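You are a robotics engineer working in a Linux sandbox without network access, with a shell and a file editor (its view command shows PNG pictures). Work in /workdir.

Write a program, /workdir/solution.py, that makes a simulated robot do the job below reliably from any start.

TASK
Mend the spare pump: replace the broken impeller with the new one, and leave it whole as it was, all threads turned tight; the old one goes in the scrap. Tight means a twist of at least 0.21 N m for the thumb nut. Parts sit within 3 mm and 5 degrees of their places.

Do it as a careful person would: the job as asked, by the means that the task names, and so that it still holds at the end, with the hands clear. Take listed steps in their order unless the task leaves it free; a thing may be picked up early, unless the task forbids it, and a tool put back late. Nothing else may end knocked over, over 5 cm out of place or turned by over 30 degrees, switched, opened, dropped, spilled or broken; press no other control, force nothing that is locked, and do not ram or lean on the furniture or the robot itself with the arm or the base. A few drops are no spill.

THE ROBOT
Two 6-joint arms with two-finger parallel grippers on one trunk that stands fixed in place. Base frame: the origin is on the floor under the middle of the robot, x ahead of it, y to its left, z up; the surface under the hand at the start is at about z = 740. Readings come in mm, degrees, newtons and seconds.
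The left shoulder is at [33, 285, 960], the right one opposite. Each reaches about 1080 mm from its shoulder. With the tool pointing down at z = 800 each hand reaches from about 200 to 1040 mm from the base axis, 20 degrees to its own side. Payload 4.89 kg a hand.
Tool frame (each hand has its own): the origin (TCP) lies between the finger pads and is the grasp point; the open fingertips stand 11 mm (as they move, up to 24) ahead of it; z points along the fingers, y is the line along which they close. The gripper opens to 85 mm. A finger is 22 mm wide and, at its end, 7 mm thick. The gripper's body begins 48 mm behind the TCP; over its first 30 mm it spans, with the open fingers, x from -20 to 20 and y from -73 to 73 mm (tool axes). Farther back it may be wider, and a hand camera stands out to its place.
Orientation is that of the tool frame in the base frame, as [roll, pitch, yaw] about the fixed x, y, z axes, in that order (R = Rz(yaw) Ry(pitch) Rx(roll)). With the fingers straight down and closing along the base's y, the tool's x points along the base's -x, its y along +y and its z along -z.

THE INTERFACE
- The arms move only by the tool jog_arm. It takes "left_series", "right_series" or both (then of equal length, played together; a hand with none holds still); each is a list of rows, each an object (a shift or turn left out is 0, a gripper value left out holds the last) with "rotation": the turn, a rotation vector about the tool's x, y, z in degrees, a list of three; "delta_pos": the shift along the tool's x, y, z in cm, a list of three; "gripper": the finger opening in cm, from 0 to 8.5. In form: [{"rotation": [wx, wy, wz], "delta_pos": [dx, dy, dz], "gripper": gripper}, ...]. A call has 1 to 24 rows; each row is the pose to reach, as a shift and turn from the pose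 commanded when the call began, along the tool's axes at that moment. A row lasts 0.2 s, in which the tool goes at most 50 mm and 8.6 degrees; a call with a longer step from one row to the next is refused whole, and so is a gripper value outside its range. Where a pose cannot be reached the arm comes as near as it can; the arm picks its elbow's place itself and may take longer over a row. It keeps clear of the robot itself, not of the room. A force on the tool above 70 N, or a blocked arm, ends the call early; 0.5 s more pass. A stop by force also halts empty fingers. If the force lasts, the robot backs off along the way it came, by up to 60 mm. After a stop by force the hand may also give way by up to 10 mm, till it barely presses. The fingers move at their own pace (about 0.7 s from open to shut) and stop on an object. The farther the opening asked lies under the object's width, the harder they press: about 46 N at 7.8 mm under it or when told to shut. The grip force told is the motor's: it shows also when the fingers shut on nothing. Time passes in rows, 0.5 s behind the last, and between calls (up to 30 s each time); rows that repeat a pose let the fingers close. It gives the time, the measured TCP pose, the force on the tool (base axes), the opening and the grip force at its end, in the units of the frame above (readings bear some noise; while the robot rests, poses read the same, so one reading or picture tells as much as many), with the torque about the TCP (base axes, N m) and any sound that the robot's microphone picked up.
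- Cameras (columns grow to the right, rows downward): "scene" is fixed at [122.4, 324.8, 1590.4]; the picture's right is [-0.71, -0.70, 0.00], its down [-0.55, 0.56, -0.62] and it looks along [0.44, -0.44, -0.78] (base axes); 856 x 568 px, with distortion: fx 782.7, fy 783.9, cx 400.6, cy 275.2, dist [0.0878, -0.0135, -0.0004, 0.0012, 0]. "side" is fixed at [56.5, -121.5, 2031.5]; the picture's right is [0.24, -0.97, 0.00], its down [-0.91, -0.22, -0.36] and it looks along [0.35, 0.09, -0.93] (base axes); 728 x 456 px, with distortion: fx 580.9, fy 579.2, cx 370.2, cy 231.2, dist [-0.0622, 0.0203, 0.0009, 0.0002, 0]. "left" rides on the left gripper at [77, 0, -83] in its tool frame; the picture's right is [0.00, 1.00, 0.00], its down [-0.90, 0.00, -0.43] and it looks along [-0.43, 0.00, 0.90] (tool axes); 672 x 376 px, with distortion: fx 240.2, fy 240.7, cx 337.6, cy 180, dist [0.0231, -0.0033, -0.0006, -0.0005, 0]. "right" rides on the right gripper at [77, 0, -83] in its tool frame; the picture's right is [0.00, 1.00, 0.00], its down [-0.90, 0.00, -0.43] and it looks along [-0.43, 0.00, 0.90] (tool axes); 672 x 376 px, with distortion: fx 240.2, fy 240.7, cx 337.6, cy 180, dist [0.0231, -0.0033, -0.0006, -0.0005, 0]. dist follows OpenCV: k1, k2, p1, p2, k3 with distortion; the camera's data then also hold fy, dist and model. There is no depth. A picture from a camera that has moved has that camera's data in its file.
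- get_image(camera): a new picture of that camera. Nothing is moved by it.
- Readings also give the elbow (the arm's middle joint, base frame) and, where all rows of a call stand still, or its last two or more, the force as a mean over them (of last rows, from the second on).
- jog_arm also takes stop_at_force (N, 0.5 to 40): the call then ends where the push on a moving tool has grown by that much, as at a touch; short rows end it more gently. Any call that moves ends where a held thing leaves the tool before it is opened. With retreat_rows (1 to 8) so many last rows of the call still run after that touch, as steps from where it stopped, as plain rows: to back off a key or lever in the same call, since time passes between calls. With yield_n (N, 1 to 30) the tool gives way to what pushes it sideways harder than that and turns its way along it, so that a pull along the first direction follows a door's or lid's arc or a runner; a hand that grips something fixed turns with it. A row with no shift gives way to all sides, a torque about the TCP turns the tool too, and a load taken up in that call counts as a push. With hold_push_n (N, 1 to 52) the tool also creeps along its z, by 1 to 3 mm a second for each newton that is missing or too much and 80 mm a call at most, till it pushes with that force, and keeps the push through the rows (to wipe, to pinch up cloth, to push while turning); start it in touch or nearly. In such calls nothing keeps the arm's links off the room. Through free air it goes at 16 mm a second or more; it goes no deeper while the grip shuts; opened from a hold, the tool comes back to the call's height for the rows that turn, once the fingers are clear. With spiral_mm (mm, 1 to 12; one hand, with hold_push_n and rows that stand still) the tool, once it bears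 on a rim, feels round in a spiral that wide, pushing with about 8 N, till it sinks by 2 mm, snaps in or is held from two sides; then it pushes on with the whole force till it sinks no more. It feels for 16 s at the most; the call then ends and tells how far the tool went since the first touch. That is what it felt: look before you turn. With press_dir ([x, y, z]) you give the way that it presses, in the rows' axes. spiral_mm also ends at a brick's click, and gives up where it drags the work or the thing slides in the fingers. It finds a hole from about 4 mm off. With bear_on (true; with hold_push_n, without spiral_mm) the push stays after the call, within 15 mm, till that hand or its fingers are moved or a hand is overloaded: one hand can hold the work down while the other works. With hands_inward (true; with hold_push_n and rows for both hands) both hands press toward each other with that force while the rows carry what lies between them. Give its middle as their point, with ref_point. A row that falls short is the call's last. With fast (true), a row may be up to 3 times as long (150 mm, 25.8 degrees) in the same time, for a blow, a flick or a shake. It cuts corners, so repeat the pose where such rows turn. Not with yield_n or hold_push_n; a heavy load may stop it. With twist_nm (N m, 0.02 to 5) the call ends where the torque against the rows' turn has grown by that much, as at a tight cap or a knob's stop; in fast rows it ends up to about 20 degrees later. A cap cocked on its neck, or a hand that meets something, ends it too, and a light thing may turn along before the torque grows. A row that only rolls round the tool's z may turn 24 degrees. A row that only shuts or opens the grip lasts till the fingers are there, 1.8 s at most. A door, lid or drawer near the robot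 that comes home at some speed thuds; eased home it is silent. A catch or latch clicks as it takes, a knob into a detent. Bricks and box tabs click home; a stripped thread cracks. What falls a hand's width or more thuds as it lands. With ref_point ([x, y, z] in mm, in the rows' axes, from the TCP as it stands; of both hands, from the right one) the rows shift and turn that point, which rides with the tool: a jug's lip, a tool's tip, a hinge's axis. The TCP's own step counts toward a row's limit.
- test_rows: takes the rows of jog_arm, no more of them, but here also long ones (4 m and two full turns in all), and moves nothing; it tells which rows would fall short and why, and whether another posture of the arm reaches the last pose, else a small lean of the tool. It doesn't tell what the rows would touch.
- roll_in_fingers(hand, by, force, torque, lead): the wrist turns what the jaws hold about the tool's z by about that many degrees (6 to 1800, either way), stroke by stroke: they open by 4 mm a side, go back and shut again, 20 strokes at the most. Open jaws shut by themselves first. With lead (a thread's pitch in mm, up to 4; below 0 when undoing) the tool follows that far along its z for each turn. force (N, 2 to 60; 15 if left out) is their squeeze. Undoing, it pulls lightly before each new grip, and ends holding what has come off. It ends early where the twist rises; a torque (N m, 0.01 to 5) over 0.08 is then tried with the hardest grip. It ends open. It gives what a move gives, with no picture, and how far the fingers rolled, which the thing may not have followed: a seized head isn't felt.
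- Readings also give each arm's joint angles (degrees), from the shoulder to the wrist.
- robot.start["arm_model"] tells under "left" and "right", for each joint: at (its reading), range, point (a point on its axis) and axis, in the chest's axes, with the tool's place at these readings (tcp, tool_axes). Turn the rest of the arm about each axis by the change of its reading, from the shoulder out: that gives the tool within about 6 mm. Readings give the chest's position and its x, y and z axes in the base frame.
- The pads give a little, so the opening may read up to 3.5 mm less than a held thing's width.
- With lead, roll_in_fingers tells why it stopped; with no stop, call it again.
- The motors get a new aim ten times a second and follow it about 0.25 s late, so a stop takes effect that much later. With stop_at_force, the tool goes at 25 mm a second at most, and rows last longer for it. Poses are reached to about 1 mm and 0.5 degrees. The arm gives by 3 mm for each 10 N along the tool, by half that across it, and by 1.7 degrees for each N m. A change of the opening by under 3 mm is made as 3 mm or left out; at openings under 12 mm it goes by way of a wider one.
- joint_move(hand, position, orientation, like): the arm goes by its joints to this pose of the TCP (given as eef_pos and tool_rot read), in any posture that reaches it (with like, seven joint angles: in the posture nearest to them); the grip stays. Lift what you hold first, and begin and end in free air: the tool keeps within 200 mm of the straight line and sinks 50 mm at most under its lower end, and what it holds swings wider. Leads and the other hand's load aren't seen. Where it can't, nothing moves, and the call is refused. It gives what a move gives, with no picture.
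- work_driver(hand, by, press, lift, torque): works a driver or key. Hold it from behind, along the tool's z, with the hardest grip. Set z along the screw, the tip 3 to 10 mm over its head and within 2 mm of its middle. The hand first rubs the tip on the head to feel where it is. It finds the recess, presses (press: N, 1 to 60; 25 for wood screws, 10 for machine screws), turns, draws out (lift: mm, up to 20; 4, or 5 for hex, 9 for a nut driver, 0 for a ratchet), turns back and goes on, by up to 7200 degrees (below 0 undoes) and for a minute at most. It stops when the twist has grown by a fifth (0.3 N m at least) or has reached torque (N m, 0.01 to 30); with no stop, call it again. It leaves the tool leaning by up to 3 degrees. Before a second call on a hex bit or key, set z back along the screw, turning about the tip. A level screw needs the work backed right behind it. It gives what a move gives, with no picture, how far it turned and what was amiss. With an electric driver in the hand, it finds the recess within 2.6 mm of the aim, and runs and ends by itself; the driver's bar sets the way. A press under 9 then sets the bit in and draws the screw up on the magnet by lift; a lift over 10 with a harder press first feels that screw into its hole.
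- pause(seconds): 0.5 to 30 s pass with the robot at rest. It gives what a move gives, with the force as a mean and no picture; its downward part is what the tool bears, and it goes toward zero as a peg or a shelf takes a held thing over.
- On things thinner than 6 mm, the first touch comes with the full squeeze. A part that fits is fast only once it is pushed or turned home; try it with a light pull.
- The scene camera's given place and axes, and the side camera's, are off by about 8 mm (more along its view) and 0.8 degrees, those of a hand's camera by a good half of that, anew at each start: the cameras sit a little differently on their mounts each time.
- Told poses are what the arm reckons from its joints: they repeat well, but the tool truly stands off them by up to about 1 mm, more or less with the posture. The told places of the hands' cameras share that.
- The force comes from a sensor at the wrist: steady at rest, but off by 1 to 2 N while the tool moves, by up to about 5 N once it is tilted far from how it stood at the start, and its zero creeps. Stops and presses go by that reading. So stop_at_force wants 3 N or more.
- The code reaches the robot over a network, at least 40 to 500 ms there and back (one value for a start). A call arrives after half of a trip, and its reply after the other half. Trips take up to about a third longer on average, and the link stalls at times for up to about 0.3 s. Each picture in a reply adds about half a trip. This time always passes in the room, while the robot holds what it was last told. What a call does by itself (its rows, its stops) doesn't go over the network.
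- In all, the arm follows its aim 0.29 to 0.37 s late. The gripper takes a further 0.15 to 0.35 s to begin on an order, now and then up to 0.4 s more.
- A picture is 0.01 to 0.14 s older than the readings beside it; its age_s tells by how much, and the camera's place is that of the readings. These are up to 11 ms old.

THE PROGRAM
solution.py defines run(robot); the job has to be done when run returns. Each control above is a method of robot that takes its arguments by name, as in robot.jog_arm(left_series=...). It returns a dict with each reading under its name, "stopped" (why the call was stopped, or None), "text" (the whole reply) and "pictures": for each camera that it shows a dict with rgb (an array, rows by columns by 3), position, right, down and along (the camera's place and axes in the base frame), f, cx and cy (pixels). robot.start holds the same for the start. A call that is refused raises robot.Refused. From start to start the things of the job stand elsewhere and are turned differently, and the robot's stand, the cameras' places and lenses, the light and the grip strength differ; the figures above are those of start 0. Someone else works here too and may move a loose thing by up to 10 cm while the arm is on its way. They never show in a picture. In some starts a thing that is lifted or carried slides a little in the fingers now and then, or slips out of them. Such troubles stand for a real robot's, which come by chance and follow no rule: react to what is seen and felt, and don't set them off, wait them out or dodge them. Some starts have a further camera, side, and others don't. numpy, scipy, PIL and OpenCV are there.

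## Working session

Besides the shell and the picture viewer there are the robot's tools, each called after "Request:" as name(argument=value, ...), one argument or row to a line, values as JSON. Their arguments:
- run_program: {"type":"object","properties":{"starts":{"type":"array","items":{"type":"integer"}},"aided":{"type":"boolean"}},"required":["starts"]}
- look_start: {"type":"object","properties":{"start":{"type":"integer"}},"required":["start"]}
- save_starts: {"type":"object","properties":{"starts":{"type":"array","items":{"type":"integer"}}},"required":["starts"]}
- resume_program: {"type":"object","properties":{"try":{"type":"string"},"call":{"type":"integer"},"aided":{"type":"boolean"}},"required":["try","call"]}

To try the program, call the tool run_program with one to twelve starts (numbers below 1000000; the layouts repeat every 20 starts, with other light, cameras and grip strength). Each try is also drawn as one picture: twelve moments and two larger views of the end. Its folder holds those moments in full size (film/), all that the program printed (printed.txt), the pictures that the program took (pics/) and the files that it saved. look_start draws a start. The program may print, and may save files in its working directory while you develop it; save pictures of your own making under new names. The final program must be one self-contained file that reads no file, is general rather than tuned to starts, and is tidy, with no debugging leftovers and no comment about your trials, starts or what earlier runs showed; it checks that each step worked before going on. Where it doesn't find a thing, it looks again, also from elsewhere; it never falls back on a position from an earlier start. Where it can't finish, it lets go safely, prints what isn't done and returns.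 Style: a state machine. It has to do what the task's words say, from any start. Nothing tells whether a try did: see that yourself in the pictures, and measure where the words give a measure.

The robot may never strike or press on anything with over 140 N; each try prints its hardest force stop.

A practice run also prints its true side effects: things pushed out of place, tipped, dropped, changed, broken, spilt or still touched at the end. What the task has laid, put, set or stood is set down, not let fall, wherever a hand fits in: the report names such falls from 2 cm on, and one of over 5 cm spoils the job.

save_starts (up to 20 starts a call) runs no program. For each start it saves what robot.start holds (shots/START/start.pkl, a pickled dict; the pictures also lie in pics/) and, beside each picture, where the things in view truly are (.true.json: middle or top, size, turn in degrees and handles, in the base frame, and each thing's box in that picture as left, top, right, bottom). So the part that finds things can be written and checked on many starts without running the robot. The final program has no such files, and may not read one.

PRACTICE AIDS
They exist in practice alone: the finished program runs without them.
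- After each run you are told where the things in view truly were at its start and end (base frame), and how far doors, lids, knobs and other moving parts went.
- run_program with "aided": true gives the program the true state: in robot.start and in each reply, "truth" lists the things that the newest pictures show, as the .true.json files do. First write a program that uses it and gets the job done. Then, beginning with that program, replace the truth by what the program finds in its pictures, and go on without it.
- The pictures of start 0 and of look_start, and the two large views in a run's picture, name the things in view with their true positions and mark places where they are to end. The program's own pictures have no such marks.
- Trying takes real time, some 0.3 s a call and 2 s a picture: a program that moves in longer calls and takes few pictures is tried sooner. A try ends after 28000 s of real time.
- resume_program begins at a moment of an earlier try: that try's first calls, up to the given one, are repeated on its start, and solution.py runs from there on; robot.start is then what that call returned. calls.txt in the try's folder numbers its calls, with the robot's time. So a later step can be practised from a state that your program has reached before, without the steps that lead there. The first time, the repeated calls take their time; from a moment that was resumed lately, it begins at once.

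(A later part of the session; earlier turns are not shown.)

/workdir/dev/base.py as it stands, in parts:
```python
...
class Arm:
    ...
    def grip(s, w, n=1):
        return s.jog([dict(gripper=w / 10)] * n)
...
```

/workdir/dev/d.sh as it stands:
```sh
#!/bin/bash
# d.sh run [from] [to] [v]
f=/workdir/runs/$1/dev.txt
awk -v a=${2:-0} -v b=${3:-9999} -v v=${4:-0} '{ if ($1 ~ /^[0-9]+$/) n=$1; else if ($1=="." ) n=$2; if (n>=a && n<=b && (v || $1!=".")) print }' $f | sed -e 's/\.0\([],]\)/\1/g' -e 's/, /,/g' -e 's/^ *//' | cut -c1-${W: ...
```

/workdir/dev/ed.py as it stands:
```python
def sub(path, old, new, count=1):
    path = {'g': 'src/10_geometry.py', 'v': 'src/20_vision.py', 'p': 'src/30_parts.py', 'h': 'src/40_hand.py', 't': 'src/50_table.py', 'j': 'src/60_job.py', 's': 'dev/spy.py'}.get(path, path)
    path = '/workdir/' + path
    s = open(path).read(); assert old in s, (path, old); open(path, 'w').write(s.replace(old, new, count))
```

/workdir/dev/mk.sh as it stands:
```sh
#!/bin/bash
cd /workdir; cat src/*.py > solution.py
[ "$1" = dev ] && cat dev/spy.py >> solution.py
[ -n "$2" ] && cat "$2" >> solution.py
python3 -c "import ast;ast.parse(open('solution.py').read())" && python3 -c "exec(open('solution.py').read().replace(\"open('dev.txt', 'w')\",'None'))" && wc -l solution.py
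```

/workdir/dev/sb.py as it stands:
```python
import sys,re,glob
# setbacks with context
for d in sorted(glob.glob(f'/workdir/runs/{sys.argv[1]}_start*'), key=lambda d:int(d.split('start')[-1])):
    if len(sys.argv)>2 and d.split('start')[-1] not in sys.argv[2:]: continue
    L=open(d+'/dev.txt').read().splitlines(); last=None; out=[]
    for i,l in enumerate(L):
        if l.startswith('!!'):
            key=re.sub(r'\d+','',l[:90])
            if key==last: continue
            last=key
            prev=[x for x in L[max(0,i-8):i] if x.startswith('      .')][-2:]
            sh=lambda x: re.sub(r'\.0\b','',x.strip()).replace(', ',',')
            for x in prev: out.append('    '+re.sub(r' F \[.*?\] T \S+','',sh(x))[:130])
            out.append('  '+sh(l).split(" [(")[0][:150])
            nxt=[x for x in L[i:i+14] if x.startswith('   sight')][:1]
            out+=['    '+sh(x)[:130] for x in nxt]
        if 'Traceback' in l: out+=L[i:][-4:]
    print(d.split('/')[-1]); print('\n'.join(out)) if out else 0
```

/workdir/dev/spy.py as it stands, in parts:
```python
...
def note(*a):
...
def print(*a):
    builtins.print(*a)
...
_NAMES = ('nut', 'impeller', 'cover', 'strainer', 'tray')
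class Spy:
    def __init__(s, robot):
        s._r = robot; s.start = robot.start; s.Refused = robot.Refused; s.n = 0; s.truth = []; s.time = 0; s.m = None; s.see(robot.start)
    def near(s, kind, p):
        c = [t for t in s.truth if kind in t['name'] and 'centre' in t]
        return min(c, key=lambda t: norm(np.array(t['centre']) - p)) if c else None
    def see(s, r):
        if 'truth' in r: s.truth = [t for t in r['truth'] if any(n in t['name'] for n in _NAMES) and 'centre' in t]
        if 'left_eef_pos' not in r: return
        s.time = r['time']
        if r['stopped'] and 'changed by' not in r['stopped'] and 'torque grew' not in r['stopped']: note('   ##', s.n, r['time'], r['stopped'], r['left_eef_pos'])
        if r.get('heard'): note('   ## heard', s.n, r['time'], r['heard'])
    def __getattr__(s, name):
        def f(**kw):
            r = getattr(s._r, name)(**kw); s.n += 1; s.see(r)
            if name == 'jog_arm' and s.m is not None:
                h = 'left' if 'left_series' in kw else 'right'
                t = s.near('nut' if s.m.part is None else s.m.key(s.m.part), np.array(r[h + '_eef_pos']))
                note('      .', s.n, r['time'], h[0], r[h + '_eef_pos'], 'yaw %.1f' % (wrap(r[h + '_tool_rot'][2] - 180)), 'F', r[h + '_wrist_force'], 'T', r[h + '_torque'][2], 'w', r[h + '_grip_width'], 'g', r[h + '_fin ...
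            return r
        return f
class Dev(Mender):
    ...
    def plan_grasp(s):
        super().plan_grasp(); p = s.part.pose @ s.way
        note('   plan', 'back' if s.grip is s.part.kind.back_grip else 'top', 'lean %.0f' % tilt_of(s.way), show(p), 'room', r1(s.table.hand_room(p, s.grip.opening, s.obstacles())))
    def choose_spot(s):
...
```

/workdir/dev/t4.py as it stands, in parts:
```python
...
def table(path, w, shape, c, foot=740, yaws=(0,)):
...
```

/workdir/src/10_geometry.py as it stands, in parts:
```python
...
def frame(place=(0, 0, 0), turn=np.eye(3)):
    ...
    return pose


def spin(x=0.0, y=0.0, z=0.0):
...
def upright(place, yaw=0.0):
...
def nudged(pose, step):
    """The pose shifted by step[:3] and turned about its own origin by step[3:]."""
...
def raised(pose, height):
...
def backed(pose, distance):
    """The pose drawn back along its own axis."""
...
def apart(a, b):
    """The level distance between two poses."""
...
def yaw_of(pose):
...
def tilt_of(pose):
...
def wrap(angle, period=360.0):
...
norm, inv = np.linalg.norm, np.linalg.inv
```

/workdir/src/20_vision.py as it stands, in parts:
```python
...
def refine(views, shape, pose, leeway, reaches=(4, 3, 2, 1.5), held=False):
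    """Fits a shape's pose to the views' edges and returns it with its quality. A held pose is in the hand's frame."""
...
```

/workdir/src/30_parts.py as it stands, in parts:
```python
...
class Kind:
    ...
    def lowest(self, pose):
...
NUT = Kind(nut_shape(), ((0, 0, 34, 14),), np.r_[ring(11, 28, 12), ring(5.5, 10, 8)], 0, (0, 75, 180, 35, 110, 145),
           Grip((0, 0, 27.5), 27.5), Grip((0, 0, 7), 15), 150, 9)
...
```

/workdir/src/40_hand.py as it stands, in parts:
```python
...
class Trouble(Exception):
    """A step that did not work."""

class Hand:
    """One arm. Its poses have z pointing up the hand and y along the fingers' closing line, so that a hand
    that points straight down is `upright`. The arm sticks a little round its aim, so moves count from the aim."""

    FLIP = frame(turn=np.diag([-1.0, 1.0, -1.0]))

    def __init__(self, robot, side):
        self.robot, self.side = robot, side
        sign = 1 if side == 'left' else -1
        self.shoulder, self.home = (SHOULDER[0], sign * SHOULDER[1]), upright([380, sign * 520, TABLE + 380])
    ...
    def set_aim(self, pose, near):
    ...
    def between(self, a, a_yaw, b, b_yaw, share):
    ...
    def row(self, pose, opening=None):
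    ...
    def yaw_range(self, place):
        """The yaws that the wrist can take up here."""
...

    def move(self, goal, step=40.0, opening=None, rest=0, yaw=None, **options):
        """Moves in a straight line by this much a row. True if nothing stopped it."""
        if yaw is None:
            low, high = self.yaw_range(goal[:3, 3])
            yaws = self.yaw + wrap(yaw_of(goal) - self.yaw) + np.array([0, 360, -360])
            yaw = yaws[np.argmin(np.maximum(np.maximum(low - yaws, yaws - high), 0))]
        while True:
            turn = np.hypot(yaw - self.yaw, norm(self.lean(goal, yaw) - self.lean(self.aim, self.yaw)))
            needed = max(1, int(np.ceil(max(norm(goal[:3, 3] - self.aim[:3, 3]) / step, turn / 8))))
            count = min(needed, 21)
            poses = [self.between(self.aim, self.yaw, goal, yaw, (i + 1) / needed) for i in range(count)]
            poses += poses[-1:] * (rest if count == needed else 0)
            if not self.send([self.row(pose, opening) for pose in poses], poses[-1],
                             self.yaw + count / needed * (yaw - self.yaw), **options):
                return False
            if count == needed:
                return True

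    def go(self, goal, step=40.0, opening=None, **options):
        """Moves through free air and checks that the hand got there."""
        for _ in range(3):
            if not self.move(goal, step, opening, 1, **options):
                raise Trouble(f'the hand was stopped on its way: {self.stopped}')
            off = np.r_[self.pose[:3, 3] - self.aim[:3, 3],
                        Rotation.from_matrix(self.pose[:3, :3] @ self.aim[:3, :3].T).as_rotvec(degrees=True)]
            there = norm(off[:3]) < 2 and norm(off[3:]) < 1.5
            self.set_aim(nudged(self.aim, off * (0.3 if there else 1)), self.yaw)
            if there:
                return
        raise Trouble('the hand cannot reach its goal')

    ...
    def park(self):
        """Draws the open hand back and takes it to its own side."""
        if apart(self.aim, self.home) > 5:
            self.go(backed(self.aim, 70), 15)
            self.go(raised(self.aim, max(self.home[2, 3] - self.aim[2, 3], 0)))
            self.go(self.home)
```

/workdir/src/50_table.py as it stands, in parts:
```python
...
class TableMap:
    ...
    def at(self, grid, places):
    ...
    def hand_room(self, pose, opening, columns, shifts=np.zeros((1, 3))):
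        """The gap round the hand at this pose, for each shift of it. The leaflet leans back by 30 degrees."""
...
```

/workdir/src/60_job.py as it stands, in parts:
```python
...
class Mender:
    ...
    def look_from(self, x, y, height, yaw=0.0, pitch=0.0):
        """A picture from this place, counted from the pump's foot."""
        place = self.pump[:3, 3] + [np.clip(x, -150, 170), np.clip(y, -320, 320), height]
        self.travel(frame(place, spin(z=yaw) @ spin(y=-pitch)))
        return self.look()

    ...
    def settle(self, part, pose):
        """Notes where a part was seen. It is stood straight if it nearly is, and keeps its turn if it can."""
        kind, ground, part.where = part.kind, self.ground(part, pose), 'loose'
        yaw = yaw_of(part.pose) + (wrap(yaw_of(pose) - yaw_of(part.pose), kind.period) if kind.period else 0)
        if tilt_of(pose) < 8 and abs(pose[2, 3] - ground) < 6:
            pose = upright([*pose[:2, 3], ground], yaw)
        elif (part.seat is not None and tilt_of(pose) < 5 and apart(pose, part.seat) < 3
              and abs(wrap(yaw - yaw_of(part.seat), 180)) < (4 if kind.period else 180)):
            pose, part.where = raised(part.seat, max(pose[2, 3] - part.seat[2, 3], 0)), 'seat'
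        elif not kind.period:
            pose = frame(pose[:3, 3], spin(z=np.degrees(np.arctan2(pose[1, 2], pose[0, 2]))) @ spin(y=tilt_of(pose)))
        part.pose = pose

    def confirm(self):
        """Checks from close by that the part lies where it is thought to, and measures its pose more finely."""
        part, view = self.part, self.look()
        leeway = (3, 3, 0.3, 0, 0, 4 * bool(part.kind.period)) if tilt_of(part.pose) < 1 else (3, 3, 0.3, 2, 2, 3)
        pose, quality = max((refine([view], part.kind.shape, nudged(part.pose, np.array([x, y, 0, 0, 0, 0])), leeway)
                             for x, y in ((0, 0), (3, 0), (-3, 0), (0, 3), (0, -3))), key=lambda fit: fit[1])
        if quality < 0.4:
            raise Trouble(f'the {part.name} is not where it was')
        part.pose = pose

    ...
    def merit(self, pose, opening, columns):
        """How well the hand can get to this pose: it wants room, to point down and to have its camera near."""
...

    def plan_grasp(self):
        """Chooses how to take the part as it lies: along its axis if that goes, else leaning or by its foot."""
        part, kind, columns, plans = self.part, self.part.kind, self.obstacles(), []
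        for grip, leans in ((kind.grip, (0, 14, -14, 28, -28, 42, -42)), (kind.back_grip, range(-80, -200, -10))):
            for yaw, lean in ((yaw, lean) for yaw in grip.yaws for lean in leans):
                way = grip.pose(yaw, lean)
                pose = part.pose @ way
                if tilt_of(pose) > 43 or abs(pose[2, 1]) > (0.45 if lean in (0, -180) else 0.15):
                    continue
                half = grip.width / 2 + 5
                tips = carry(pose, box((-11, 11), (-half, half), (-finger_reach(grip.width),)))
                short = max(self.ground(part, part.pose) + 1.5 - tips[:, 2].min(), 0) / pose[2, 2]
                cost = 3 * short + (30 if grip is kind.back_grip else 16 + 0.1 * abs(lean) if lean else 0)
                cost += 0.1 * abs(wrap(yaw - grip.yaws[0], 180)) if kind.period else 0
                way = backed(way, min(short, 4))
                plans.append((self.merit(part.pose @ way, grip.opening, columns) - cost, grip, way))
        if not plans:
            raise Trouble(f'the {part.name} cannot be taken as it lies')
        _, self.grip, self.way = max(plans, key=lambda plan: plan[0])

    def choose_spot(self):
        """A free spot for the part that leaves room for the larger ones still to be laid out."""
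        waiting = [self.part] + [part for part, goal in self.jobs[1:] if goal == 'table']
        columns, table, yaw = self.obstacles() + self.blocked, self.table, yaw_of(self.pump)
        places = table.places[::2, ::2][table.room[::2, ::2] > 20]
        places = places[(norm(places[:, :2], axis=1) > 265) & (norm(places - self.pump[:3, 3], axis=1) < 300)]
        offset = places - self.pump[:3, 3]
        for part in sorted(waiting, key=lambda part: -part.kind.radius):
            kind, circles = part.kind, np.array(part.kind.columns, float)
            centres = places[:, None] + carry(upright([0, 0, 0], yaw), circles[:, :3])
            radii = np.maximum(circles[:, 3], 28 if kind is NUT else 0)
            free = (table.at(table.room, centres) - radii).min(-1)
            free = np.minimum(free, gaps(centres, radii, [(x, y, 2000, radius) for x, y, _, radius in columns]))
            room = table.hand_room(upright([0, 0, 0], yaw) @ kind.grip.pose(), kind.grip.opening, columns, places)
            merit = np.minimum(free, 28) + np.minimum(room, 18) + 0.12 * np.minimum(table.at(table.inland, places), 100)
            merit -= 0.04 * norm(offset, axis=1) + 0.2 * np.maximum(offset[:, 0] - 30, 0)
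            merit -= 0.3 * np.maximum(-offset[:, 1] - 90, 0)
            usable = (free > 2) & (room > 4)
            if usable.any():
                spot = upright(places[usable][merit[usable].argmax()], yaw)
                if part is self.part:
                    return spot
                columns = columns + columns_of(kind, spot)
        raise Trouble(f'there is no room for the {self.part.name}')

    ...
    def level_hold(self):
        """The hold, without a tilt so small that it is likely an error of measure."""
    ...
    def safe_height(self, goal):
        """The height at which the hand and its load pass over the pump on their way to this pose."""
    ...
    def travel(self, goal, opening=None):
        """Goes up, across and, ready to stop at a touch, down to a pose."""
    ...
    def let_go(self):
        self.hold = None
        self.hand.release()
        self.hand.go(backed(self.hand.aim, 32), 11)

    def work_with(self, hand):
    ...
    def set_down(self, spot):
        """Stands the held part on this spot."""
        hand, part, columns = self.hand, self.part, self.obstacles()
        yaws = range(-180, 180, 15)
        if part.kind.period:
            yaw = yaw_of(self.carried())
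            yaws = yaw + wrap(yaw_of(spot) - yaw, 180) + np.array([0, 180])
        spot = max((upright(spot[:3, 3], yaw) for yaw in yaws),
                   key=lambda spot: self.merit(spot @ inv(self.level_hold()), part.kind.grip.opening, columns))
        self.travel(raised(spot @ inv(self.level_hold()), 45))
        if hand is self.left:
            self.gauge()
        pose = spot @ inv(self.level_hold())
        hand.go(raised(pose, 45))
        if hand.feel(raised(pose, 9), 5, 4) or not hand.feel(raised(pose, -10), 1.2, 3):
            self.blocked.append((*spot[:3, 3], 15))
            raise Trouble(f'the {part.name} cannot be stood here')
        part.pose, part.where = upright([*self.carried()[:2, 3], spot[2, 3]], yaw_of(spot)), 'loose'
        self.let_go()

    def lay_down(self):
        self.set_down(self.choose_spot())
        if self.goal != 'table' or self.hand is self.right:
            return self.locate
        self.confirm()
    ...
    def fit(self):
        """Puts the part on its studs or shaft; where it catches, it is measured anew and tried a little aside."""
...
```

Request:
run_program(
  starts=[5,18,1,14],
  aided=true,
)

```text
start 5: the program ran to its end; ended at 674 s after 362 calls; force stops 0; side effects: none; picture: runs/019_start5/film.png
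truly, at the start (base frame, mm): new impeller middle [498.0, 176.0, 754.0], turned -32.0 degrees; pump cover middle [420.0, 10.0, 890.0], turned -90.0 degrees; intake strainer middle [420.0, 10.0, 897.0], turned -90.0 degrees; thumb nut middle [420.0, 66.0, 907.0], turned -90.0 degrees; thumb nut middle [420.0, -46.0, 907.0], turned -90.0 degrees; scrap top [433.0, -192.0, 744.0], turned -96.0 degrees; leaflet middle [654.0, -128.0, 873.0], turned -90.0 degrees; red two-by-two brick middle [441.0, -299.0, 752.0], turned 91.0 degrees; scrap tray middle [433.0, -192.0, 752.0], turned -96.0 degrees; black round brick middle [436.0, -354.0, 752.0], turned 87.0 degrees
truly, at the end (base frame, mm): new impeller middle [420.0, 10.0, 876.0], turned -20.0 degrees; pump cover middle [420.0, 10.0, 891.0], turned -90.0 degrees; intake strainer middle [420.0, 10.0, 897.0], turned -90.0 degrees; thumb nut middle [308.0, -110.0, 757.0], turned -123.0 degrees; thumb nut middle [292.0, -36.0, 757.0], turned -60.0 degrees; broken impeller middle [432.0, -190.0, 758.0], turned -89.0 degrees; scrap top [433.0, -192.0, 744.0], turned -96.0 degrees; scrap tray middle [433.0, -192.0, 752.0], turned -96.0 degrees; white two-by-two building plate middle [326.0, -303.0, 745.0], turned 91.0 degrees; green two-by-four brick middle [268.0, -318.0, 752.0], turned -89.0 degrees; red two-by-two brick middle [441.0, -299.0, 752.0], turned 91.0 degrees; black round brick middle [325.0, -361.0, 752.0], turned 85.0 degrees; yellow two-by-ten building plate middle [383.0, -367.0, 745.0], turned -88.0 degrees; orange round brick middle [258.0, -385.0, 752.0], turned 96.0 degrees; black round brick middle [436.0, -354.0, 752.0], turned 87.0 degrees; blue two-by-two sloped brick middle [325.0, -419.0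, 752.0], turned -89.0 degrees
left thumb nut: table
right thumb nut: table
strainer: table
cover: table
broken impeller: scrap
Setback: the part left the fingers.
Setback: the part left the fingers.
new impeller: seat
cover: seat
strainer: seat
Setback: the part left the fingers.
Setback: the hand cannot reach its goal.
Setback: the hand cannot reach its goal.
Setback: the hand cannot reach its goal.
Setback: the hand cannot reach its goal.
Setback: the hand cannot reach its goal.
Setback: the hand cannot reach its goal.
Setback: the hand cannot reach its goal.
Setback: the hand cannot reach its goal.
Setback: the hand cannot reach its goal.
Setback: the hand cannot reach its goal.
Setback: the hand cannot reach its goal.
Setback: the hand cannot reach its goal.
Not done: right thumb nut to seat; left thumb nut to seat; right thumb nut to tight; left thumb nut to tight; broken impeller to scrap

start 18: the program ran to its end; ended at 858 s after 395 calls; force stops 0; side effects: none; picture: runs/019_start18/film.png
truly, at the start (base frame, mm): new impeller middle [594.0, 170.0, 754.0], turned -92.0 degrees; pump cover middle [420.0, 10.0, 890.0], turned -90.0 degrees; intake strainer middle [420.0, 10.0, 897.0], turned -90.0 degrees; thumb nut middle [420.0, 66.0, 907.0], turned -90.0 degrees; thumb nut middle [420.0, -46.0, 907.0], turned -90.0 degrees; scrap top [476.0, -177.0, 744.0], turned -72.0 degrees; leaflet middle [670.0, -124.0, 873.0], turned -89.0 degrees; red two-by-two brick middle [441.0, -299.0, 752.0], turned 91.0 degrees; black round brick middle [437.0, -354.0, 752.0], turned 87.0 degrees; black two-by-two brick middle [443.0, -405.0, 752.0], turned 92.0 degrees; scrap tray middle [476.0, -177.0, 752.0], turned -72.0 degrees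; yellow two-by-two brick middle [445.0, -461.0, 752.0], turned -89.0 degrees; yellow two-by-ten building plate middle [384.0, -367.0, 745.0], turned -88.0 degrees; leaflet middle [886.0, -295.0, 873.0], turned 90.0 degrees; black round brick middle [325.0, -361.0, 752.0], turned 85.0 degrees
truly, at the end (base frame, mm): new impeller middle [420.0, 10.0, 876.0], turned -92.0 degrees; pump cover middle [421.0, 10.0, 890.0], turned -90.0 degrees; intake strainer middle [420.0, 10.0, 897.0], turned -90.0 degrees; thumb nut middle [420.0, 66.0, 907.0], turned -128.0 degrees; thumb nut middle [420.0, -46.0, 907.0], turned -129.0 degrees; broken impeller middle [475.0, -174.0, 758.0], turned -83.0 degrees; scrap top [476.0, -177.0, 744.0], turned -72.0 degrees; scrap tray middle [476.0, -177.0, 752.0], turned -72.0 degrees; leaflet middle [670.0, -124.0, 873.0], turned -89.0 degrees; yellow two-by-two brick middle [445.0, -461.0, 752.0], turned -89.0 degrees; blue two-by-two sloped brick middle [325.0, -419.0, 752.0], turned -89.0 degrees; grey base plate middle [351.0, -623.0, 745.0], turned 90.0 degrees; black two-by-two brick middle [443.0, -405.0, 752.0], turned 92.0 degrees; white two-by-three brick middle [267.0, -443.0, 752.0], turned -87.0 degrees; black round brick middle [325.0, -361.0, 752.0], turned 85.0 degrees; yellow two-by-ten building plate middle [384.0, -367.0, 745.0], turned -88.0 degrees
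left thumb nut: table
right thumb nut: table
strainer: table
cover: table
broken impeller: scrap
new impeller: seat
cover: seat
strainer: seat
right thumb nut: seat
left thumb nut: seat
right thumb nut: tight
left thumb nut: tight
broken impeller: scrap
The pump is mended, and the broken impeller is in the scrap.

start 1: the program ran to its end; ended at 822 s after 380 calls; force stops 0; side effects: none; picture: runs/019_start1/film.png
truly, at the start (base frame, mm): new impeller middle [551.0, 175.0, 754.0], turned -36.0 degrees; pump cover middle [420.0, 10.0, 890.0], turned -90.0 degrees; intake strainer middle [420.0, 10.0, 897.0], turned -90.0 degrees; thumb nut middle [420.0, 66.0, 907.0], turned -90.0 degrees; thumb nut middle [420.0, -46.0, 907.0], turned -90.0 degrees; scrap top [462.0, -186.0, 744.0], turned -94.0 degrees; leaflet middle [657.0, -170.0, 873.0], turned -88.0 degrees; red two-by-two brick middle [441.0, -299.0, 752.0], turned 91.0 degrees; black round brick middle [437.0, -354.0, 752.0], turned 87.0 degrees; black two-by-two brick middle [443.0, -405.0, 752.0], turned 92.0 degrees; scrap tray middle [462.0, -186.0, 752.0], turned -94.0 degrees; leaflet middle [886.0, -295.0, 873.0], turned 90.0 degrees; yellow two-by-two brick middle [445.0, -461.0, 752.0], turned -89.0 degrees; yellow two-by-ten building plate middle [384.0, -367.0, 745.0], turned -88.0 degrees; black round brick middle [325.0, -361.0, 752.0], turned 85.0 degrees; white two-by-two building plate middle [326.0, -303.0, 745.0], turned 91.0 degrees
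truly, at the end (base frame, mm): new impeller middle [420.0, 10.0, 876.0], turned -36.0 degrees; pump cover middle [420.0, 11.0, 890.0], turned -90.0 degrees; intake strainer middle [420.0, 10.0, 897.0], turned -90.0 degrees; thumb nut middle [420.0, 66.0, 907.0], turned -133.0 degrees; thumb nut middle [420.0, -46.0, 907.0], turned -147.0 degrees; broken impeller middle [461.0, -184.0, 758.0], turned -95.0 degrees; scrap top [462.0, -186.0, 744.0], turned -94.0 degrees; scrap tray middle [462.0, -186.0, 752.0], turned -94.0 degrees; leaflet middle [657.0, -170.0, 873.0], turned -88.0 degrees; yellow two-by-two brick middle [445.0, -461.0, 752.0], turned -89.0 degrees; blue two-by-two sloped brick middle [325.0, -419.0, 752.0], turned -89.0 degrees; grey base plate middle [351.0, -623.0, 745.0], turned 90.0 degrees; black two-by-two brick middle [443.0, -405.0, 752.0], turned 92.0 degrees; white two-by-three brick middle [267.0, -443.0, 752.0], turned -87.0 degrees; black round brick middle [325.0, -361.0, 752.0], turned 85.0 degrees; yellow two-by-ten building plate middle [384.0, -367.0, 745.0], turned -88.0 degrees
left thumb nut: table
right thumb nut: table
strainer: table
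cover: table
broken impeller: scrap
new impeller: seat
cover: seat
strainer: seat
right thumb nut: seat
left thumb nut: seat
right thumb nut: tight
left thumb nut: tight
broken impeller: scrap
The pump is mended, and the broken impeller is in the scrap.

start 14: the program ran to its end; ended at 903 s after 394 calls; force stops 0; side effects: none; picture: runs/019_start14/film.png
truly, at the start (base frame, mm): new impeller middle [475.0, 193.0, 754.0], turned 9.0 degrees; pump cover middle [420.0, 10.0, 890.0], turned -90.0 degrees; intake strainer middle [420.0, 10.0, 897.0], turned -90.0 degrees; thumb nut middle [420.0, 66.0, 907.0], turned -90.0 degrees; thumb nut middle [420.0, -46.0, 907.0], turned -90.0 degrees; scrap top [378.0, -176.0, 744.0], turned -90.0 degrees; leaflet middle [665.0, -66.0, 873.0], turned -89.0 degrees; red two-by-two brick middle [441.0, -299.0, 752.0], turned 91.0 degrees; black round brick middle [436.0, -354.0, 752.0], turned 87.0 degrees; black two-by-two brick middle [443.0, -405.0, 752.0], turned 92.0 degrees
truly, at the end (base frame, mm): new impeller middle [420.0, 10.0, 876.0], turned 10.0 degrees; pump cover middle [420.0, 10.0, 890.0], turned -90.0 degrees; intake strainer middle [421.0, 10.0, 897.0], turned -90.0 degrees; thumb nut middle [420.0, 66.0, 907.0], turned -129.0 degrees; thumb nut middle [420.0, -46.0, 907.0], turned -136.0 degrees; broken impeller middle [378.0, -173.0, 758.0], turned -90.0 degrees; scrap top [378.0, -176.0, 744.0], turned -90.0 degrees; leaflet middle [665.0, -66.0, 873.0], turned -89.0 degrees; scrap tray middle [378.0, -176.0, 752.0], turned -90.0 degrees; yellow two-by-two brick middle [445.0, -462.0, 752.0], turned -89.0 degrees; blue two-by-two sloped brick middle [325.0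, -419.0, 752.0], turned -89.0 degrees; black two-by-two brick middle [443.0, -405.0, 752.0], turned 92.0 degrees; grey base plate middle [351.0, -623.0, 745.0], turned 90.0 degrees; white two-by-three brick middle [267.0, -443.0, 752.0], turned -87.0 degrees; black round brick middle [325.0, -361.0, 752.0], turned 85.0 degrees; yellow two-by-ten building plate middle [383.0, -367.0, 745.0], turned -88.0 degrees
left thumb nut: table
right thumb nut: table
strainer: table
cover: table
broken impeller: scrap
new impeller: seat
cover: seat
strainer: seat
right thumb nut: seat
left thumb nut: seat
right thumb nut: tight
left thumb nut: tight
broken impeller: scrap
The pump is mended, and the broken impeller is in the scrap.
```

```bash
cd /workdir && for r in 18 14; do echo == $r; dev/d.sh 019_start$r | grep -A22 -E "locate left thumb nut" | grep -vE "sight" | head -40; done; echo; python3 dev/sb.py 019 5
```

```text
== 18
303 673.2 locate left thumb nut
305 675.6 approach left thumb nut
plan top lean 0 [419.3,177.9,784.4] yaw -0.0 tilt 0.0 room [29.7]
confirm 52 c[419.6,178.4,757.8] yaw -0.0 tilt 0.0 shift [0.3,0.5,0] true ([420,178,757],-125,0)
308 686.6 grasp left thumb nut
311 692.3 lift left thumb nut
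312 694.3 fit left thumb nut
gauge 53 True left thumb nut [0.1,-0.2,-43.5] yaw -0.0 tilt 0.6 w 27.5 => c[419.9,66.2,933.3] yaw -0.0 tilt 0.6 true ([420,66,932],-125,0)
enter left thumb nut True rel seat [0,-0.1,6.3]
318 705.5 screw_on left thumb nut
353 795.1 check_seat left thumb nut
off seat 54 0.1 ([420,66,907],-119,0)
356 799.3 tighten right thumb nut
370 822.8 tighten left thumb nut
384 845.1 locate broken impeller
examine 58 0.76 c[474.6,-173.9,760.6] yaw -122.1 tilt 0.5 true ([475,-174,758],-83,0)
found broken impeller loose c[474.6,-173.8,759.3] yaw -0.0 tilt 0.0 true ([475,-174,758],-83,0)
393 854.9 finish broken impeller
== 14
304 710.9 locate left thumb nut
306 713.4 approach left thumb nut
plan top lean 0 [260.5,-110,784.8] yaw -0.0 tilt 0.0 room [45.7]
confirm 52 c[260.1,-109.7,758.3] yaw -0.0 tilt 0.0 shift [-0.4,0.3,0] true ([260,-110,757],-125,0)
309 724.5 grasp left thumb nut
312 730.7 lift left thumb nut
313 732.9 fit left thumb nut
gauge 53 True left thumb nut [0.6,0.4,-43.5] yaw 0.0 tilt 0.2 w 27.6 => c[420.4,65.7,933] yaw -0.0 tilt 0.3 true ([420,65,932],-126,1)
enter left thumb nut True rel seat [0.4,-0.1,5.9]
319 745.8 screw_on left thumb nut
354 837.8 check_seat left thumb nut
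off seat 54 -0.4 ([420,66,907],-119,0)
357 842.2 tighten right thumb nut
373 869.8 tighten left thumb nut
387 893.2 locate broken impeller
392 898.7 finish broken impeller

019_start5
    . 183 388.5 l [497.5,175.7,807.6] yaw 0.4 w 20.3 g 43.3  ([498,176,784],-32,0)
    . 184 390.7 l [497.1,175.8,977] yaw 0.4 w 0 g 34.8 STOP ([499,176,756],-3,0)
  !! SETBACK 184 390.7 fit new impeller Setback: the part left the fingers.
    . 194 409 l [499.1,176.2,778] yaw -0.1 w 20.9 g 42.7  ([499,176,755],-4,0)
    . 195 411.9 l [498.9,176,808] yaw -0.1 w 0 g 34.9 STOP ([499,177,754],-16,0)
  !! SETBACK 195 411.9 lift new impeller Setback: the part left the fingers.
    . 277 569.2 l [419,226.6,798.3] yaw 0.1 w 27.5 g 42.3  ([421,227,771],-125,0)
    . 278 571.5 l [418.6,226,978.8] yaw 0.1 w 0 g 34.4 STOP ([373,221,752],86,73)
  !! SETBACK 278 571.5 fit right thumb nut Setback: the part left the fingers.
    sight 49 right thumb nut level 0 1.5s [0.62,0.48] c[369.8,225.1,751.7] yaw -157.6 tilt 75.8
    . 313 630.1 l [287.1,-52.7,787.2] yaw -104.6 w 41.2 g 0  ([292,-36,757],-60,0)
    . 314 631 l [287.1,-52.7,787.2] yaw -104.6 w 41.2 g 0.1  ([292,-36,757],-60,0)
  !! SETBACK 314 631 lay_down right thumb nut Setback: the hand cannot reach its goal.
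    . 317 634 l [287.1,-52.7,787.2] yaw -104.6 w 55.1 g 0  ([292,-36,757],-60,0)
    . 318 634.9 l [287.1,-52.7,787.2] yaw -104.6 w 55.1 g 0  ([292,-36,757],-60,0)
  !! SETBACK 318 634.9 recover right thumb nut Setback: the hand cannot reach its goal.
```

```bash
cd /workdir && dev/d.sh 019_start5 278 320 1 | grep -v cand | cut -c1-170; grep -E "^(312|313|314) " runs/019_start5/calls.txt | cut -c1-900
```

```text
. 278 571.5 l [418.6,226,978.8] yaw 0.1 F [0.4,-0.3,-0.3] T -0.01 w 0.0 g 34.4 STOP ([373,221,752],86,73)
!! SETBACK 278 571.5 fit right thumb nut Setback: the part left the fingers. [('new impeller',[420,10,876],-20,0),('pump cover',[420,10,891],-90,0),('intake strainer',[42
278 571.5 recover right thumb nut
. 279 572.8 l [418.6,225.9,978.7] yaw 0.1 F [0.8,-0.2,-0.3] T -0.01 w 13.9 g 0.1  ([371,225,752],99,75)
. 280 574.3 l [418.6,225.9,1010.5] yaw 0.1 F [-0.3,-0.5,-0.6] T -0.03 w 13.9 g 0.0  ([371,225,752],99,75)
280 574.3 locate right thumb nut
. 281 575.5 l [459.4,225.5,989.7] yaw 0.1 F [-0.9,-0.1,0.6] T 0.0 w 13.9 g 0.0  ([371,225,752],99,75)
. 283 578.3 l [444.6,306.5,990.2] yaw 0.2 F [-0.3,-1,0.9] T 0.0 w 13.9 g 0.0  ([371,225,752],99,75)
. 285 580.1 l [444.7,156.4,990.1] yaw 0.1 F [0.3,-0.6,0.4] T 0.0 w 13.9 g 0.0  ([371,225,752],99,75)
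examine 51 0.61 c[370.1,224.7,755.2] yaw -160.4 tilt 74.9 true ([371,225,752],99,75)
. 287 581.6 l [459.2,200.4,990.5] yaw 0.1 F [-0.9,-0.3,0.4] T 0.0 w 13.9 g 0.0  ([371,225,752],99,75)
. 289 584.5 l [444.8,306.4,990] yaw 0.1 F [-0.4,-0.9,0.4] T 0.0 w 13.9 g 0.2  ([371,225,752],99,75)
. 291 586.3 l [445.6,156.1,989.8] yaw 0.1 F [-0.4,-0.4,0.8] T 0.0 w 13.9 g 0.1  ([371,225,752],99,75)
examine 54 0.63 c[370,224.4,755.6] yaw -161.0 tilt 75.2 true ([371,225,752],99,75)
found right thumb nut loose c[370,224.4,755.6] yaw -158.2 tilt 75.2 true ([371,225,752],99,75)
292 586.3 approach right thumb nut
plan top lean 42 [352.4,217.4,771.7] yaw 21.8 tilt 33.2 room [37.7]
. 293 588.4 l [348.2,-9.6,1081.2] yaw -0.3 F [-0.2,-0.1,0] T -0.01 w 13.9 g 0.0  ([308,-110,757],-123,0)
. 295 590.4 l [348.9,180.5,1080.3] yaw -0.3 F [-0.7,-0.9,-0.5] T 0.0 w 13.9 g 0.1  ([371,225,752],99,75)
spot [-128,-48]
. 297 592.4 l [334.3,210.5,969.6] yaw 22.0 F [-2.3,-2.1,1.9] T 0.09 w 42.0 g 0.2  ([371,225,752],99,75)
. 298 600.0 l [333.3,211,801.8] yaw 22.0 F [-1.8,-1.2,1.1] T 0.04 w 42.0 g 0.0  ([371,225,752],99,75)
confirm 57 c[367.6,224.4,754.8] yaw -157.1 tilt 77.6 shift [-2.4,0.3,-0.1] true ([371,225,752],99,75)
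299 600.0 grasp right thumb nut
. 300 601.2 l [333.5,210.1,794.9] yaw 22.6 F [-2.5,-1.4,2] T 0.02 w 42.0 g 0.0  ([371,225,752],99,75)
. 301 603.6 l [349.4,217.3,769.6] yaw 22.6 F [-3.1,-1.1,1.3] T -0.03 w 42.0 g 0.0  ([371,225,752],99,75)
. 302 604.9 l [349.5,217.4,769.8] yaw 22.9 F [-2.8,-1.6,1.8] T 0.0 w 26.7 g 42.8  ([371,226,752],99,75)
302 604.9 lift right thumb nut
. 303 606.8 l [349.9,217.3,784.7] yaw 22.9 F [-2.3,-1.8,0] T 0.04 w 26.7 g 42.4  ([371,226,767],99,75)
303 606.8 lay_down right thumb nut
spot [-128,-48]
. 304 609.5 l [349.4,217.1,978.4] yaw 22.9 F [-3.1,-1.5,0.5] T -0.01 w 26.7 g 42.9  ([370,226,961],99,75)
. 305 614.2 l [288.6,-48.4,977.8] yaw -105.0 F [-2,-2.8,0.3] T -0.09 w 26.7 g 42.7  ([292,-36,952],-60,2)
. 306 621.2 l [288.7,-47.5,823.7] yaw -104.9 F [-2.4,-3.2,1] T -0.12 w 26.7 g 42.9  ([292,-35,798],-60,2)
gauge 58 True right thumb nut [18.5,0.1,-37.3] yaw 179.9 tilt 42.7 w 26.7 => c[291.7,-36.4,800.6] yaw 75.1 tilt 0.4 true ([292,-35,798],-60,2)
. 308 622.5 l [288.3,-48.9,824.5] yaw -104.6 F [-2.7,-3.4,1.4] T -0.15 w 26.7 g 43.0  ([292,-37,799],-60,3)
. 309 625.0 l [287.9,-49.2,789] yaw -104.6 F [-2.5,-3,1.6] T -0.11 w 26.7 g 42.9  ([292,-37,763],-60,3)
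. 310 627.1 l [287.9,-49,782.9] yaw -104.6 F [-2.7,-3,1.7] T -0.14 w 26.7 g 42.9 STOP ([292,-37,757],-60,3)
. 311 628.4 l [287.9,-49,782.9] yaw -104.6 F [-2.2,-3.2,1.7] T -0.09 w 41.2 g 0.0  ([292,-36,757],-60,0)
. 312 629.3 l [287.1,-52.8,787.3] yaw -104.6 F [-1.8,-3.4,1.8] T -0.06 w 41.2 g 0.0  ([292,-36,757],-60,0)
. 313 630.1 l [287.1,-52.7,787.2] yaw -104.6 F [-2.2,-3.4,1.8] T -0.1 w 41.2 g 0.0  ([292,-36,757],-60,0)
. 314 631.0 l [287.1,-52.7,787.2] yaw -104.6 F [-2,-3.4,1.9] T -0.08 w 41.2 g 0.1  ([292,-36,757],-60,0)
!! SETBACK 314 631.0 lay_down right thumb nut Setback: the hand cannot reach its goal. [('new impeller',[420,10,876],-20,0),('pump cover',[420,10,891],-90,0),('intake str
314 631.0 recover right thumb nut
. 315 632.3 l [287.1,-52.7,787.2] yaw -104.6 F [-2,-3,1.8] T -0.1 w 55.1 g 0.0  ([292,-36,757],-60,0)
. 316 633.1 l [287.1,-52.7,787.2] yaw -104.6 F [-1.9,-3.2,2] T -0.08 w 55.1 g 0.1  ([292,-36,757],-60,0)
. 317 634.0 l [287.1,-52.7,787.2] yaw -104.6 F [-1.5,-3.3,1.6] T -0.04 w 55.1 g 0.0  ([292,-36,757],-60,0)
. 318 634.9 l [287.1,-52.7,787.2] yaw -104.6 F [-1.7,-3.4,1.7] T -0.06 w 55.1 g 0.0  ([292,-36,757],-60,0)
!! SETBACK 318 634.9 recover right thumb nut Setback: the hand cannot reach its goal. [('new impeller',[420,10,876],-20,0),('pump cover',[420,10,891],-90,0),('intake stra
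318 634.9 recover right thumb nut
. 319 636.1 l [287.1,-52.7,787.2] yaw -104.6 F [-2.1,-3.6,1.8] T -0.08 w 69.3 g 0.0  ([292,-36,757],-60,0)
. 320 637.0 l [287.1,-52.7,787.2] yaw -104.6 F [-2.2,-3.6,1.7] T -0.1 w 69.3 g 0.0  ([292,-36,757],-60,0)
312 629.3 s jog_arm
313 630.1 s jog_arm
314 631.0 s jog_arm
```

```bash
cd /workdir && cat > /tmp/x.py <<'E'
def run(robot):
    h = Hand(robot, 'left')
    builtins.print(robot.start['text'][:900])
    for rows in ([h.row(backed(h.aim, 32))], [h.row(raised(h.aim, 32)), h.row(raised(h.aim, 200)), h.row(upright([400, 100, 1000]))], [h.row(nudged(h.aim, np.array([60, 0, 30, 0, 0, 0.])))]):
        r = robot.test_rows(left_series=rows); builtins.print({k: v for k, v in r.items()})
E
dev/mk.sh dev /tmp/x.py
```

```text
1450 solution.py
```

Request:
resume_program(
  try="019_start5",
  call=313,
)

```text
start 5: the program ran to its end; ended at 630 s after 3 calls; force stops 0; side effects: none; picture: runs/020_start5/film.png
truly, at the start (base frame, mm): new impeller middle [498.0, 176.0, 754.0], turned -32.0 degrees; pump cover middle [420.0, 10.0, 890.0], turned -90.0 degrees; intake strainer middle [420.0, 10.0, 897.0], turned -90.0 degrees; thumb nut middle [420.0, 66.0, 907.0], turned -90.0 degrees; thumb nut middle [420.0, -46.0, 907.0], turned -90.0 degrees; scrap top [433.0, -192.0, 744.0], turned -96.0 degrees; leaflet middle [654.0, -128.0, 873.0], turned -90.0 degrees; red two-by-two brick middle [441.0, -299.0, 752.0], turned 91.0 degrees; scrap tray middle [433.0, -192.0, 752.0], turned -96.0 degrees; black round brick middle [436.0, -354.0, 752.0], turned 87.0 degrees
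truly, at the end (base frame, mm): new impeller middle [420.0, 10.0, 876.0], turned -20.0 degrees; pump cover middle [420.0, 10.0, 891.0], turned -90.0 degrees; intake strainer middle [420.0, 10.0, 897.0], turned -90.0 degrees; thumb nut middle [308.0, -110.0, 757.0], turned -123.0 degrees; thumb nut middle [292.0, -36.0, 757.0], turned -60.0 degrees; broken impeller middle [432.0, -190.0, 758.0], turned -89.0 degrees; scrap top [433.0, -192.0, 744.0], turned -96.0 degrees; scrap tray middle [433.0, -192.0, 752.0], turned -96.0 degrees; white two-by-two building plate middle [326.0, -303.0, 745.0], turned 91.0 degrees; green two-by-four brick middle [268.0, -318.0, 752.0], turned -89.0 degrees; red two-by-two brick middle [441.0, -299.0, 752.0], turned 91.0 degrees; black round brick middle [325.0, -361.0, 752.0], turned 85.0 degrees; yellow two-by-ten building plate middle [383.0, -367.0, 745.0], turned -88.0 degrees; orange round brick middle [258.0, -385.0, 752.0], turned 96.0 degrees; black round brick middle [436.0, -354.0, 752.0], turned 87.0 degrees; blue two-by-two sloped brick middle [325.0, -419.0, 752.0], turned -89.0 degrees
time: 630.1
left_eef_pos: [287.3, -52.7, 786.9]
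left_tool_rot: [179.6, -42.6, 75.4]
left_wrist_force: [-2.2, -3.4, 1.8]
left_torque: [0.18, -0.16, -0.1]
left_grip_width: 41.2
left_finger_force: 0.0
left_joint angles: [61.9, 39.8, 0.0, 92.8, 98.8, 117.6, -34.2]
left_elbow: [182.0, 177.0, 1286.0]
left hand out of reach, approached as far as the arm can: row 1 (row 1: the arm would meet the other arm; short by 9.0 mm and 0.0 degrees)
right_eef_pos: [380.3, -520.2, 1120.1]
right_tool_rot: [-180.0, 0.0, -180.0]
right_wrist_force: [0.4, 0.0, 0.3]
right_torque: [0.01, 0.06, -0.03]
right_grip_width: 85.3
right_finger_force: 0.1
right_joint angles: [-40.9, -25.6, 0.0, 112.9, 87.2, 90.0, -40.9]
right_elbow: [-74.0, -293.9, 1343.1]
left joints allow a turn about the tool's z of: [140.0, -210.0]
chest position: [-0.1, 0.1, 960.0]
chest axes: [[1.0, 0.0, 0.0], [0.0, 1.0, 0.0], [0.0, 0.0, 1.0]]
{'stopped': None, 'text': 'left hand would fall short: row 1 (row 1: the arm would meet the other arm; short by 32.0 mm and 0.0 degrees; no clear posture reaches the last pose from here; it does with the tool turned by [3.0, 11.0, 10.0] degrees about the base axes)', 'left hand would fall short': 'row 1 (row 1: the arm would meet the other arm; short by 32.0 mm and 0.0 degrees; no clear posture reaches the last pose from here; it does with the tool turned by [3.0, 11.0, 10.0] degrees about the base axes)', 'pictures': {}}
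{'stopped': None, 'text': 'every row is in reach', 'every row is in reach': '', 'pictures': {}}
{'stopped': None, 'text': 'every row is in reach', 'every row is in reach': '', 'pictures': {}}
```

```bash
cd /workdir && for d in runs/01[789]_*; do grep -B3 "SETBACK.*left the fingers" $d/dev.txt | grep -E "^      \.|SETBACK" | sed -e 's/ F \[[^]]*\] T [^ ]*//' -e 's/\.0\([],]\)/\1/g' -e 's/, /,/g' -e 's/^ *//' -e 's/ \[(.*//' | cut -c1-100 | awk -v d=${d#runs/} '/SETBACK/{print d, $5,$6,$7, "|", a, "|", b} {a=b; b=$0}' | sed -e 's/ yaw [^ ]*//g' -e 's/ g [0-9.]*//g'; done
```

```text
017_start0 fit right thumb |  | . 290 626.7 [397.4,59.1,982.3] w 0.0 STOP ([376,77,757],-116,0)
018_start1 lay_down cover the |  | . 140 322.8 [331.5,186,851] w 0.0 STOP ([332,185,751],-90,0)
018_start1 fit right thumb | !! SETBACK 140 322.8 lay_down cover the part left the fingers | . 261 562.5 [307.7,-110.6,982.7] w 0.0 STOP ([283,-135,761],39,123)
018_start14 fit right thumb |  | . 248 576.8 [317,47.3,984] w 0.0 STOP ([298,65,757],-131,0)
018_start17 fit strainer the |  | . 227 526.2 [284.1,2.9,946.4] w 0.0 STOP ([279,6,752],-92,0)
018_start4 fit cover the |  | . 205 524.1 [342.1,219.5,884.1] w 0.0 STOP ([341,221,751],-90,0)
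018_start5 fit cover the |  | . 205 426.9 [331.9,185.7,884.3] w 0.0 STOP ([332,185,751],-90,0)
019_start5 fit new impeller |  | . 184 390.7 l [497.1,175.8,977] w 0.0 STOP ([499,176,756],-3,0)
019_start5 lift new impeller | !! SETBACK 184 390.7 fit new impeller Setback: the part left the fingers. | . 195 411.9 l [498.9,176,808] w 0.0 STOP ([499,177,754],-16,0)
019_start5 fit right thumb | !! SETBACK 195 411.9 lift new impeller Setback: the part left the fingers. | . 278 571.5 l [418.6,226,978.8] w 0.0 STOP ([373,221,752],86,73)
```

```bash
cd /workdir/dev && python3 - <<'E'
from ed import sub
sub('h', '''class Hand:
    """One arm.''', '''class OutOfReach(Trouble):
    """The arm went as near to its goal as it could."""


class Hand:
    """One arm.''')
sub('h', "raise Trouble('the hand cannot reach its goal')", "raise OutOfReach('the hand cannot reach its goal')")
sub('h', '''    def move(self, goal, step=40.0, opening=None, rest=0, yaw=None, **options):
        """Moves in a straight line by this much a row. True if nothing stopped it."""
        if yaw is None:
            low, high = self.yaw_range(goal[:3, 3])
            yaws = self.yaw + wrap(yaw_of(goal) - self.yaw) + np.array([0, 360, -360])
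            yaw = yaws[np.argmin(np.maximum(np.maximum(low - yaws, yaws - high), 0))]
''', '''    def wound(self, pose, start):
        """The pose's yaw as the wrist gets to it from this one."""
        low, high = self.yaw_range(pose[:3, 3])
        yaws = start + wrap(yaw_of(pose) - start) + np.array([0, 360, -360])
        return yaws[np.argmin(np.maximum(np.maximum(low - yaws, yaws - high), 0))]

    def can_follow(self, poses):
        """Whether the arm can go through these poses without meeting a limit or the robot itself."""
        rows, start, start_yaw = [], self.aim, self.yaw
        for pose in poses:
            yaw = self.wound(pose, start_yaw)
            rows += [self.row(self.between(start, start_yaw, pose, yaw, share)) for share in (0.25, 0.5, 0.75, 1)]
            start, start_yaw = pose, yaw
        try:
            return 'fall short' not in self.robot.test_rows(**{self.side + '_series': rows})['text']
        except self.robot.Refused:
            return False

    def move(self, goal, step=40.0, opening=None, rest=0, **options):
        """Moves in a straight line by this much a row. True if nothing stopped it."""
        yaw = self.wound(goal, self.yaw)
''')
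sub('h', '''            self.go(backed(self.aim, 70), 15)
''', '''            self.move(backed(self.aim, 70), 15)
            self.set_aim(self.pose, self.yaw)
''')
sub('j', '''        self.travel(frame(place, spin(z=yaw) @ spin(y=-pitch)))
''', '''        with suppress(OutOfReach):
            self.travel(frame(place, spin(z=yaw) @ spin(y=-pitch)))
''')
sub('j', '''        self.hand.go(backed(self.hand.aim, 32), 11)
''', '''        with suppress(OutOfReach):
            self.hand.go(backed(self.hand.aim, 32), 11)
''')
sub('j', '''    def plan_grasp(self):''', '''    def reachable(self, pose):
        """Whether the arm can travel to this pose, and draw back from it."""
        hand, level, hover = self.hand, self.safe_height(pose), backed(pose, 38)
        return hand.can_follow([raised(hand.aim, max(level - hand.aim[2, 3], 0)), raised(hover, level - hover[2, 3]),
                                hover, pose, raised(pose, level - pose[2, 3])])

    def plan_grasp(self):''')
sub('j', '''        if not plans:
            raise Trouble(f'the {part.name} cannot be taken as it lies')
        _, self.grip, self.way = max(plans, key=lambda plan: plan[0])
''', '''        for _, self.grip, self.way in sorted(plans, key=lambda plan: -plan[0])[:25]:
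            if self.reachable(part.pose @ self.way):
                return
        raise Trouble(f'the {part.name} cannot be taken as it lies')
''')
sub('j', '''        spot = max((upright(spot[:3, 3], yaw) for yaw in yaws),
                   key=lambda spot: self.merit(spot @ inv(self.level_hold()), part.kind.grip.opening, columns))
        self.travel(raised(spot @ inv(self.level_hold()), 45))
''', '''        self.blocked.append((*spot[:3, 3], 15))
        poses = [upright(spot[:3, 3], yaw) @ inv(self.level_hold()) for yaw in yaws]
        poses.sort(key=lambda pose: -self.merit(pose, part.kind.grip.opening, columns))
        pose = next(filter(self.reachable, poses), None)
        if pose is None or self.table.hand_room(pose, part.kind.grip.opening, columns)[0] < -3:
            raise Trouble(f'the hand cannot get to the place for the {part.name}')
        spot = pose @ self.level_hold()
        self.travel(raised(pose, 45))
''')
sub('j', '''            self.blocked.append((*spot[:3, 3], 15))
            raise Trouble(f'the {part.name} cannot be stood here')
''', '''            raise Trouble(f'the {part.name} cannot be stood here')
        self.blocked.pop()
''')
sub('j', '"""Stands the held part on this spot."""', '"""Stands the held part on this spot, which counts as blocked if that fails."""')
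sub('j', '''        if tilt_of(pose) < 8 and abs(pose[2, 3] - ground) < 6:
            pose = upright([*pose[:2, 3], ground], yaw)
''', '''        if abs(kind.lowest(pose) - ground) < 6:
            pose = raised(pose, ground - kind.lowest(pose))
        if tilt_of(pose) < 8 and abs(pose[2, 3] - ground) < 8:
            pose = upright([*pose[:2, 3], ground], yaw)
''')
sub('j', '''        leeway = (3, 3, 0.3, 0, 0, 4 * bool(part.kind.period)) if tilt_of(part.pose) < 1 else (3, 3, 0.3, 2, 2, 3)
        pose, quality = max((refine([view], part.kind.shape, nudged(part.pose, np.array([x, y, 0, 0, 0, 0])), leeway)
                             for x, y in ((0, 0), (3, 0), (-3, 0), (0, 3), (0, -3))), key=lambda fit: fit[1])
''', '''        leeway = (3, 3, 0.3, 0, 0, 4 * bool(part.kind.period)) if tilt_of(part.pose) < 1 else (0.6, 0.6, 0.6, 2, 2, 3)
        pose, quality = max((refine([view], part.kind.shape, part.pose, leeway, (reach, 4, 3, 2, 1.5))
                             for reach in (3, 6, 10)), key=lambda fit: fit[1])
''')
sub('j', "+ 0.12 * np.minimum(table.at(table.inland, places), 100)\n", "\n            merit += (0.35 if kind is NUT else 0.04) * np.minimum(table.at(table.inland, places), 100)\n")
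sub('j', "np.minimum(room, 18) \n", "np.minimum(room, 18)\n")
# chaos
sub('s', '''        def f(**kw):
            r = getattr(s._r, name)(**kw); s.n += 1; s.see(r)
''', '''        def f(**kw):
            if name == 'jog_arm' and CHAOS and 'left_series' in kw and s.m.hold is not None and s.m.hand is s.m.left and len(kw) == 1 and CHAOS(s.m, kw['left_series']):
                rows = kw['left_series']; k = int(RNG.integers(1, len(rows) + 1)); rows = [dict(x) for x in rows[:k]]
                for x in rows[-2:]: x['gripper'] = min(s.m.left.opening + 25, 85) / 10
                s._r.jog_arm(left_series=rows); r = dict(s._r.jog_arm(left_series=[{'gripper': 0}])); s.n += 2
                r['stopped'] = 'CHAOS held thing left the tool'; s.see(r); return r
            r = getattr(s._r, name)(**kw); s.n += 1; s.see(r)
''')
sub('s', "class Spy:", "CHAOS = None\nRNG = np.random.default_rng(0)\nclass Spy:")
sub('s', "def run(robot):\n", "def run(robot):\n    global RNG\n    RNG = np.random.default_rng(int(abs(sum(robot.start['left_eef_pos'])) * 10))\n")
sub('s', "        super().plan_grasp(); p", "        n = s.robot.n; super().plan_grasp(); p")
sub('s', "note('   plan', ", "note('   plan', s.robot.n - n, ")
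E
cat > chaos1.py <<'E'
_drops = {}
def CHAOS(m, rows):
    key = (m.part.name, m.goal)
    if m.state == 'fit' and apart(m.left.aim, m.pump) > 110 and m.left.aim[2, 3] < 900 and _drops.get(key, 0) < (3 if m.part.kind is NUT else 1) and len(rows) > 4:
        _drops[key] = _drops.get(key, 0) + 1; m.effort = 0
        return True
E
python3 t11.py | cut -c1-110; cd ..; dev/mk.sh dev dev/chaos1.py
```

```text
1497 solution.pyTraceback (most recent call last):
  File "/workdir/dev/t11.py", line 20, in <module>
    m.part = m.parts[-1]; m.plan_grasp(); p = m.part.pose @ m.way
                          ~~~~~~~~~~~~^^
  File "/workdir/src/60_job.py", line 209, in plan_grasp
    raise Trouble(f'the {part.name} cannot be taken as it lies')
vt.Trouble: the new impeller cannot be taken as it lies
```

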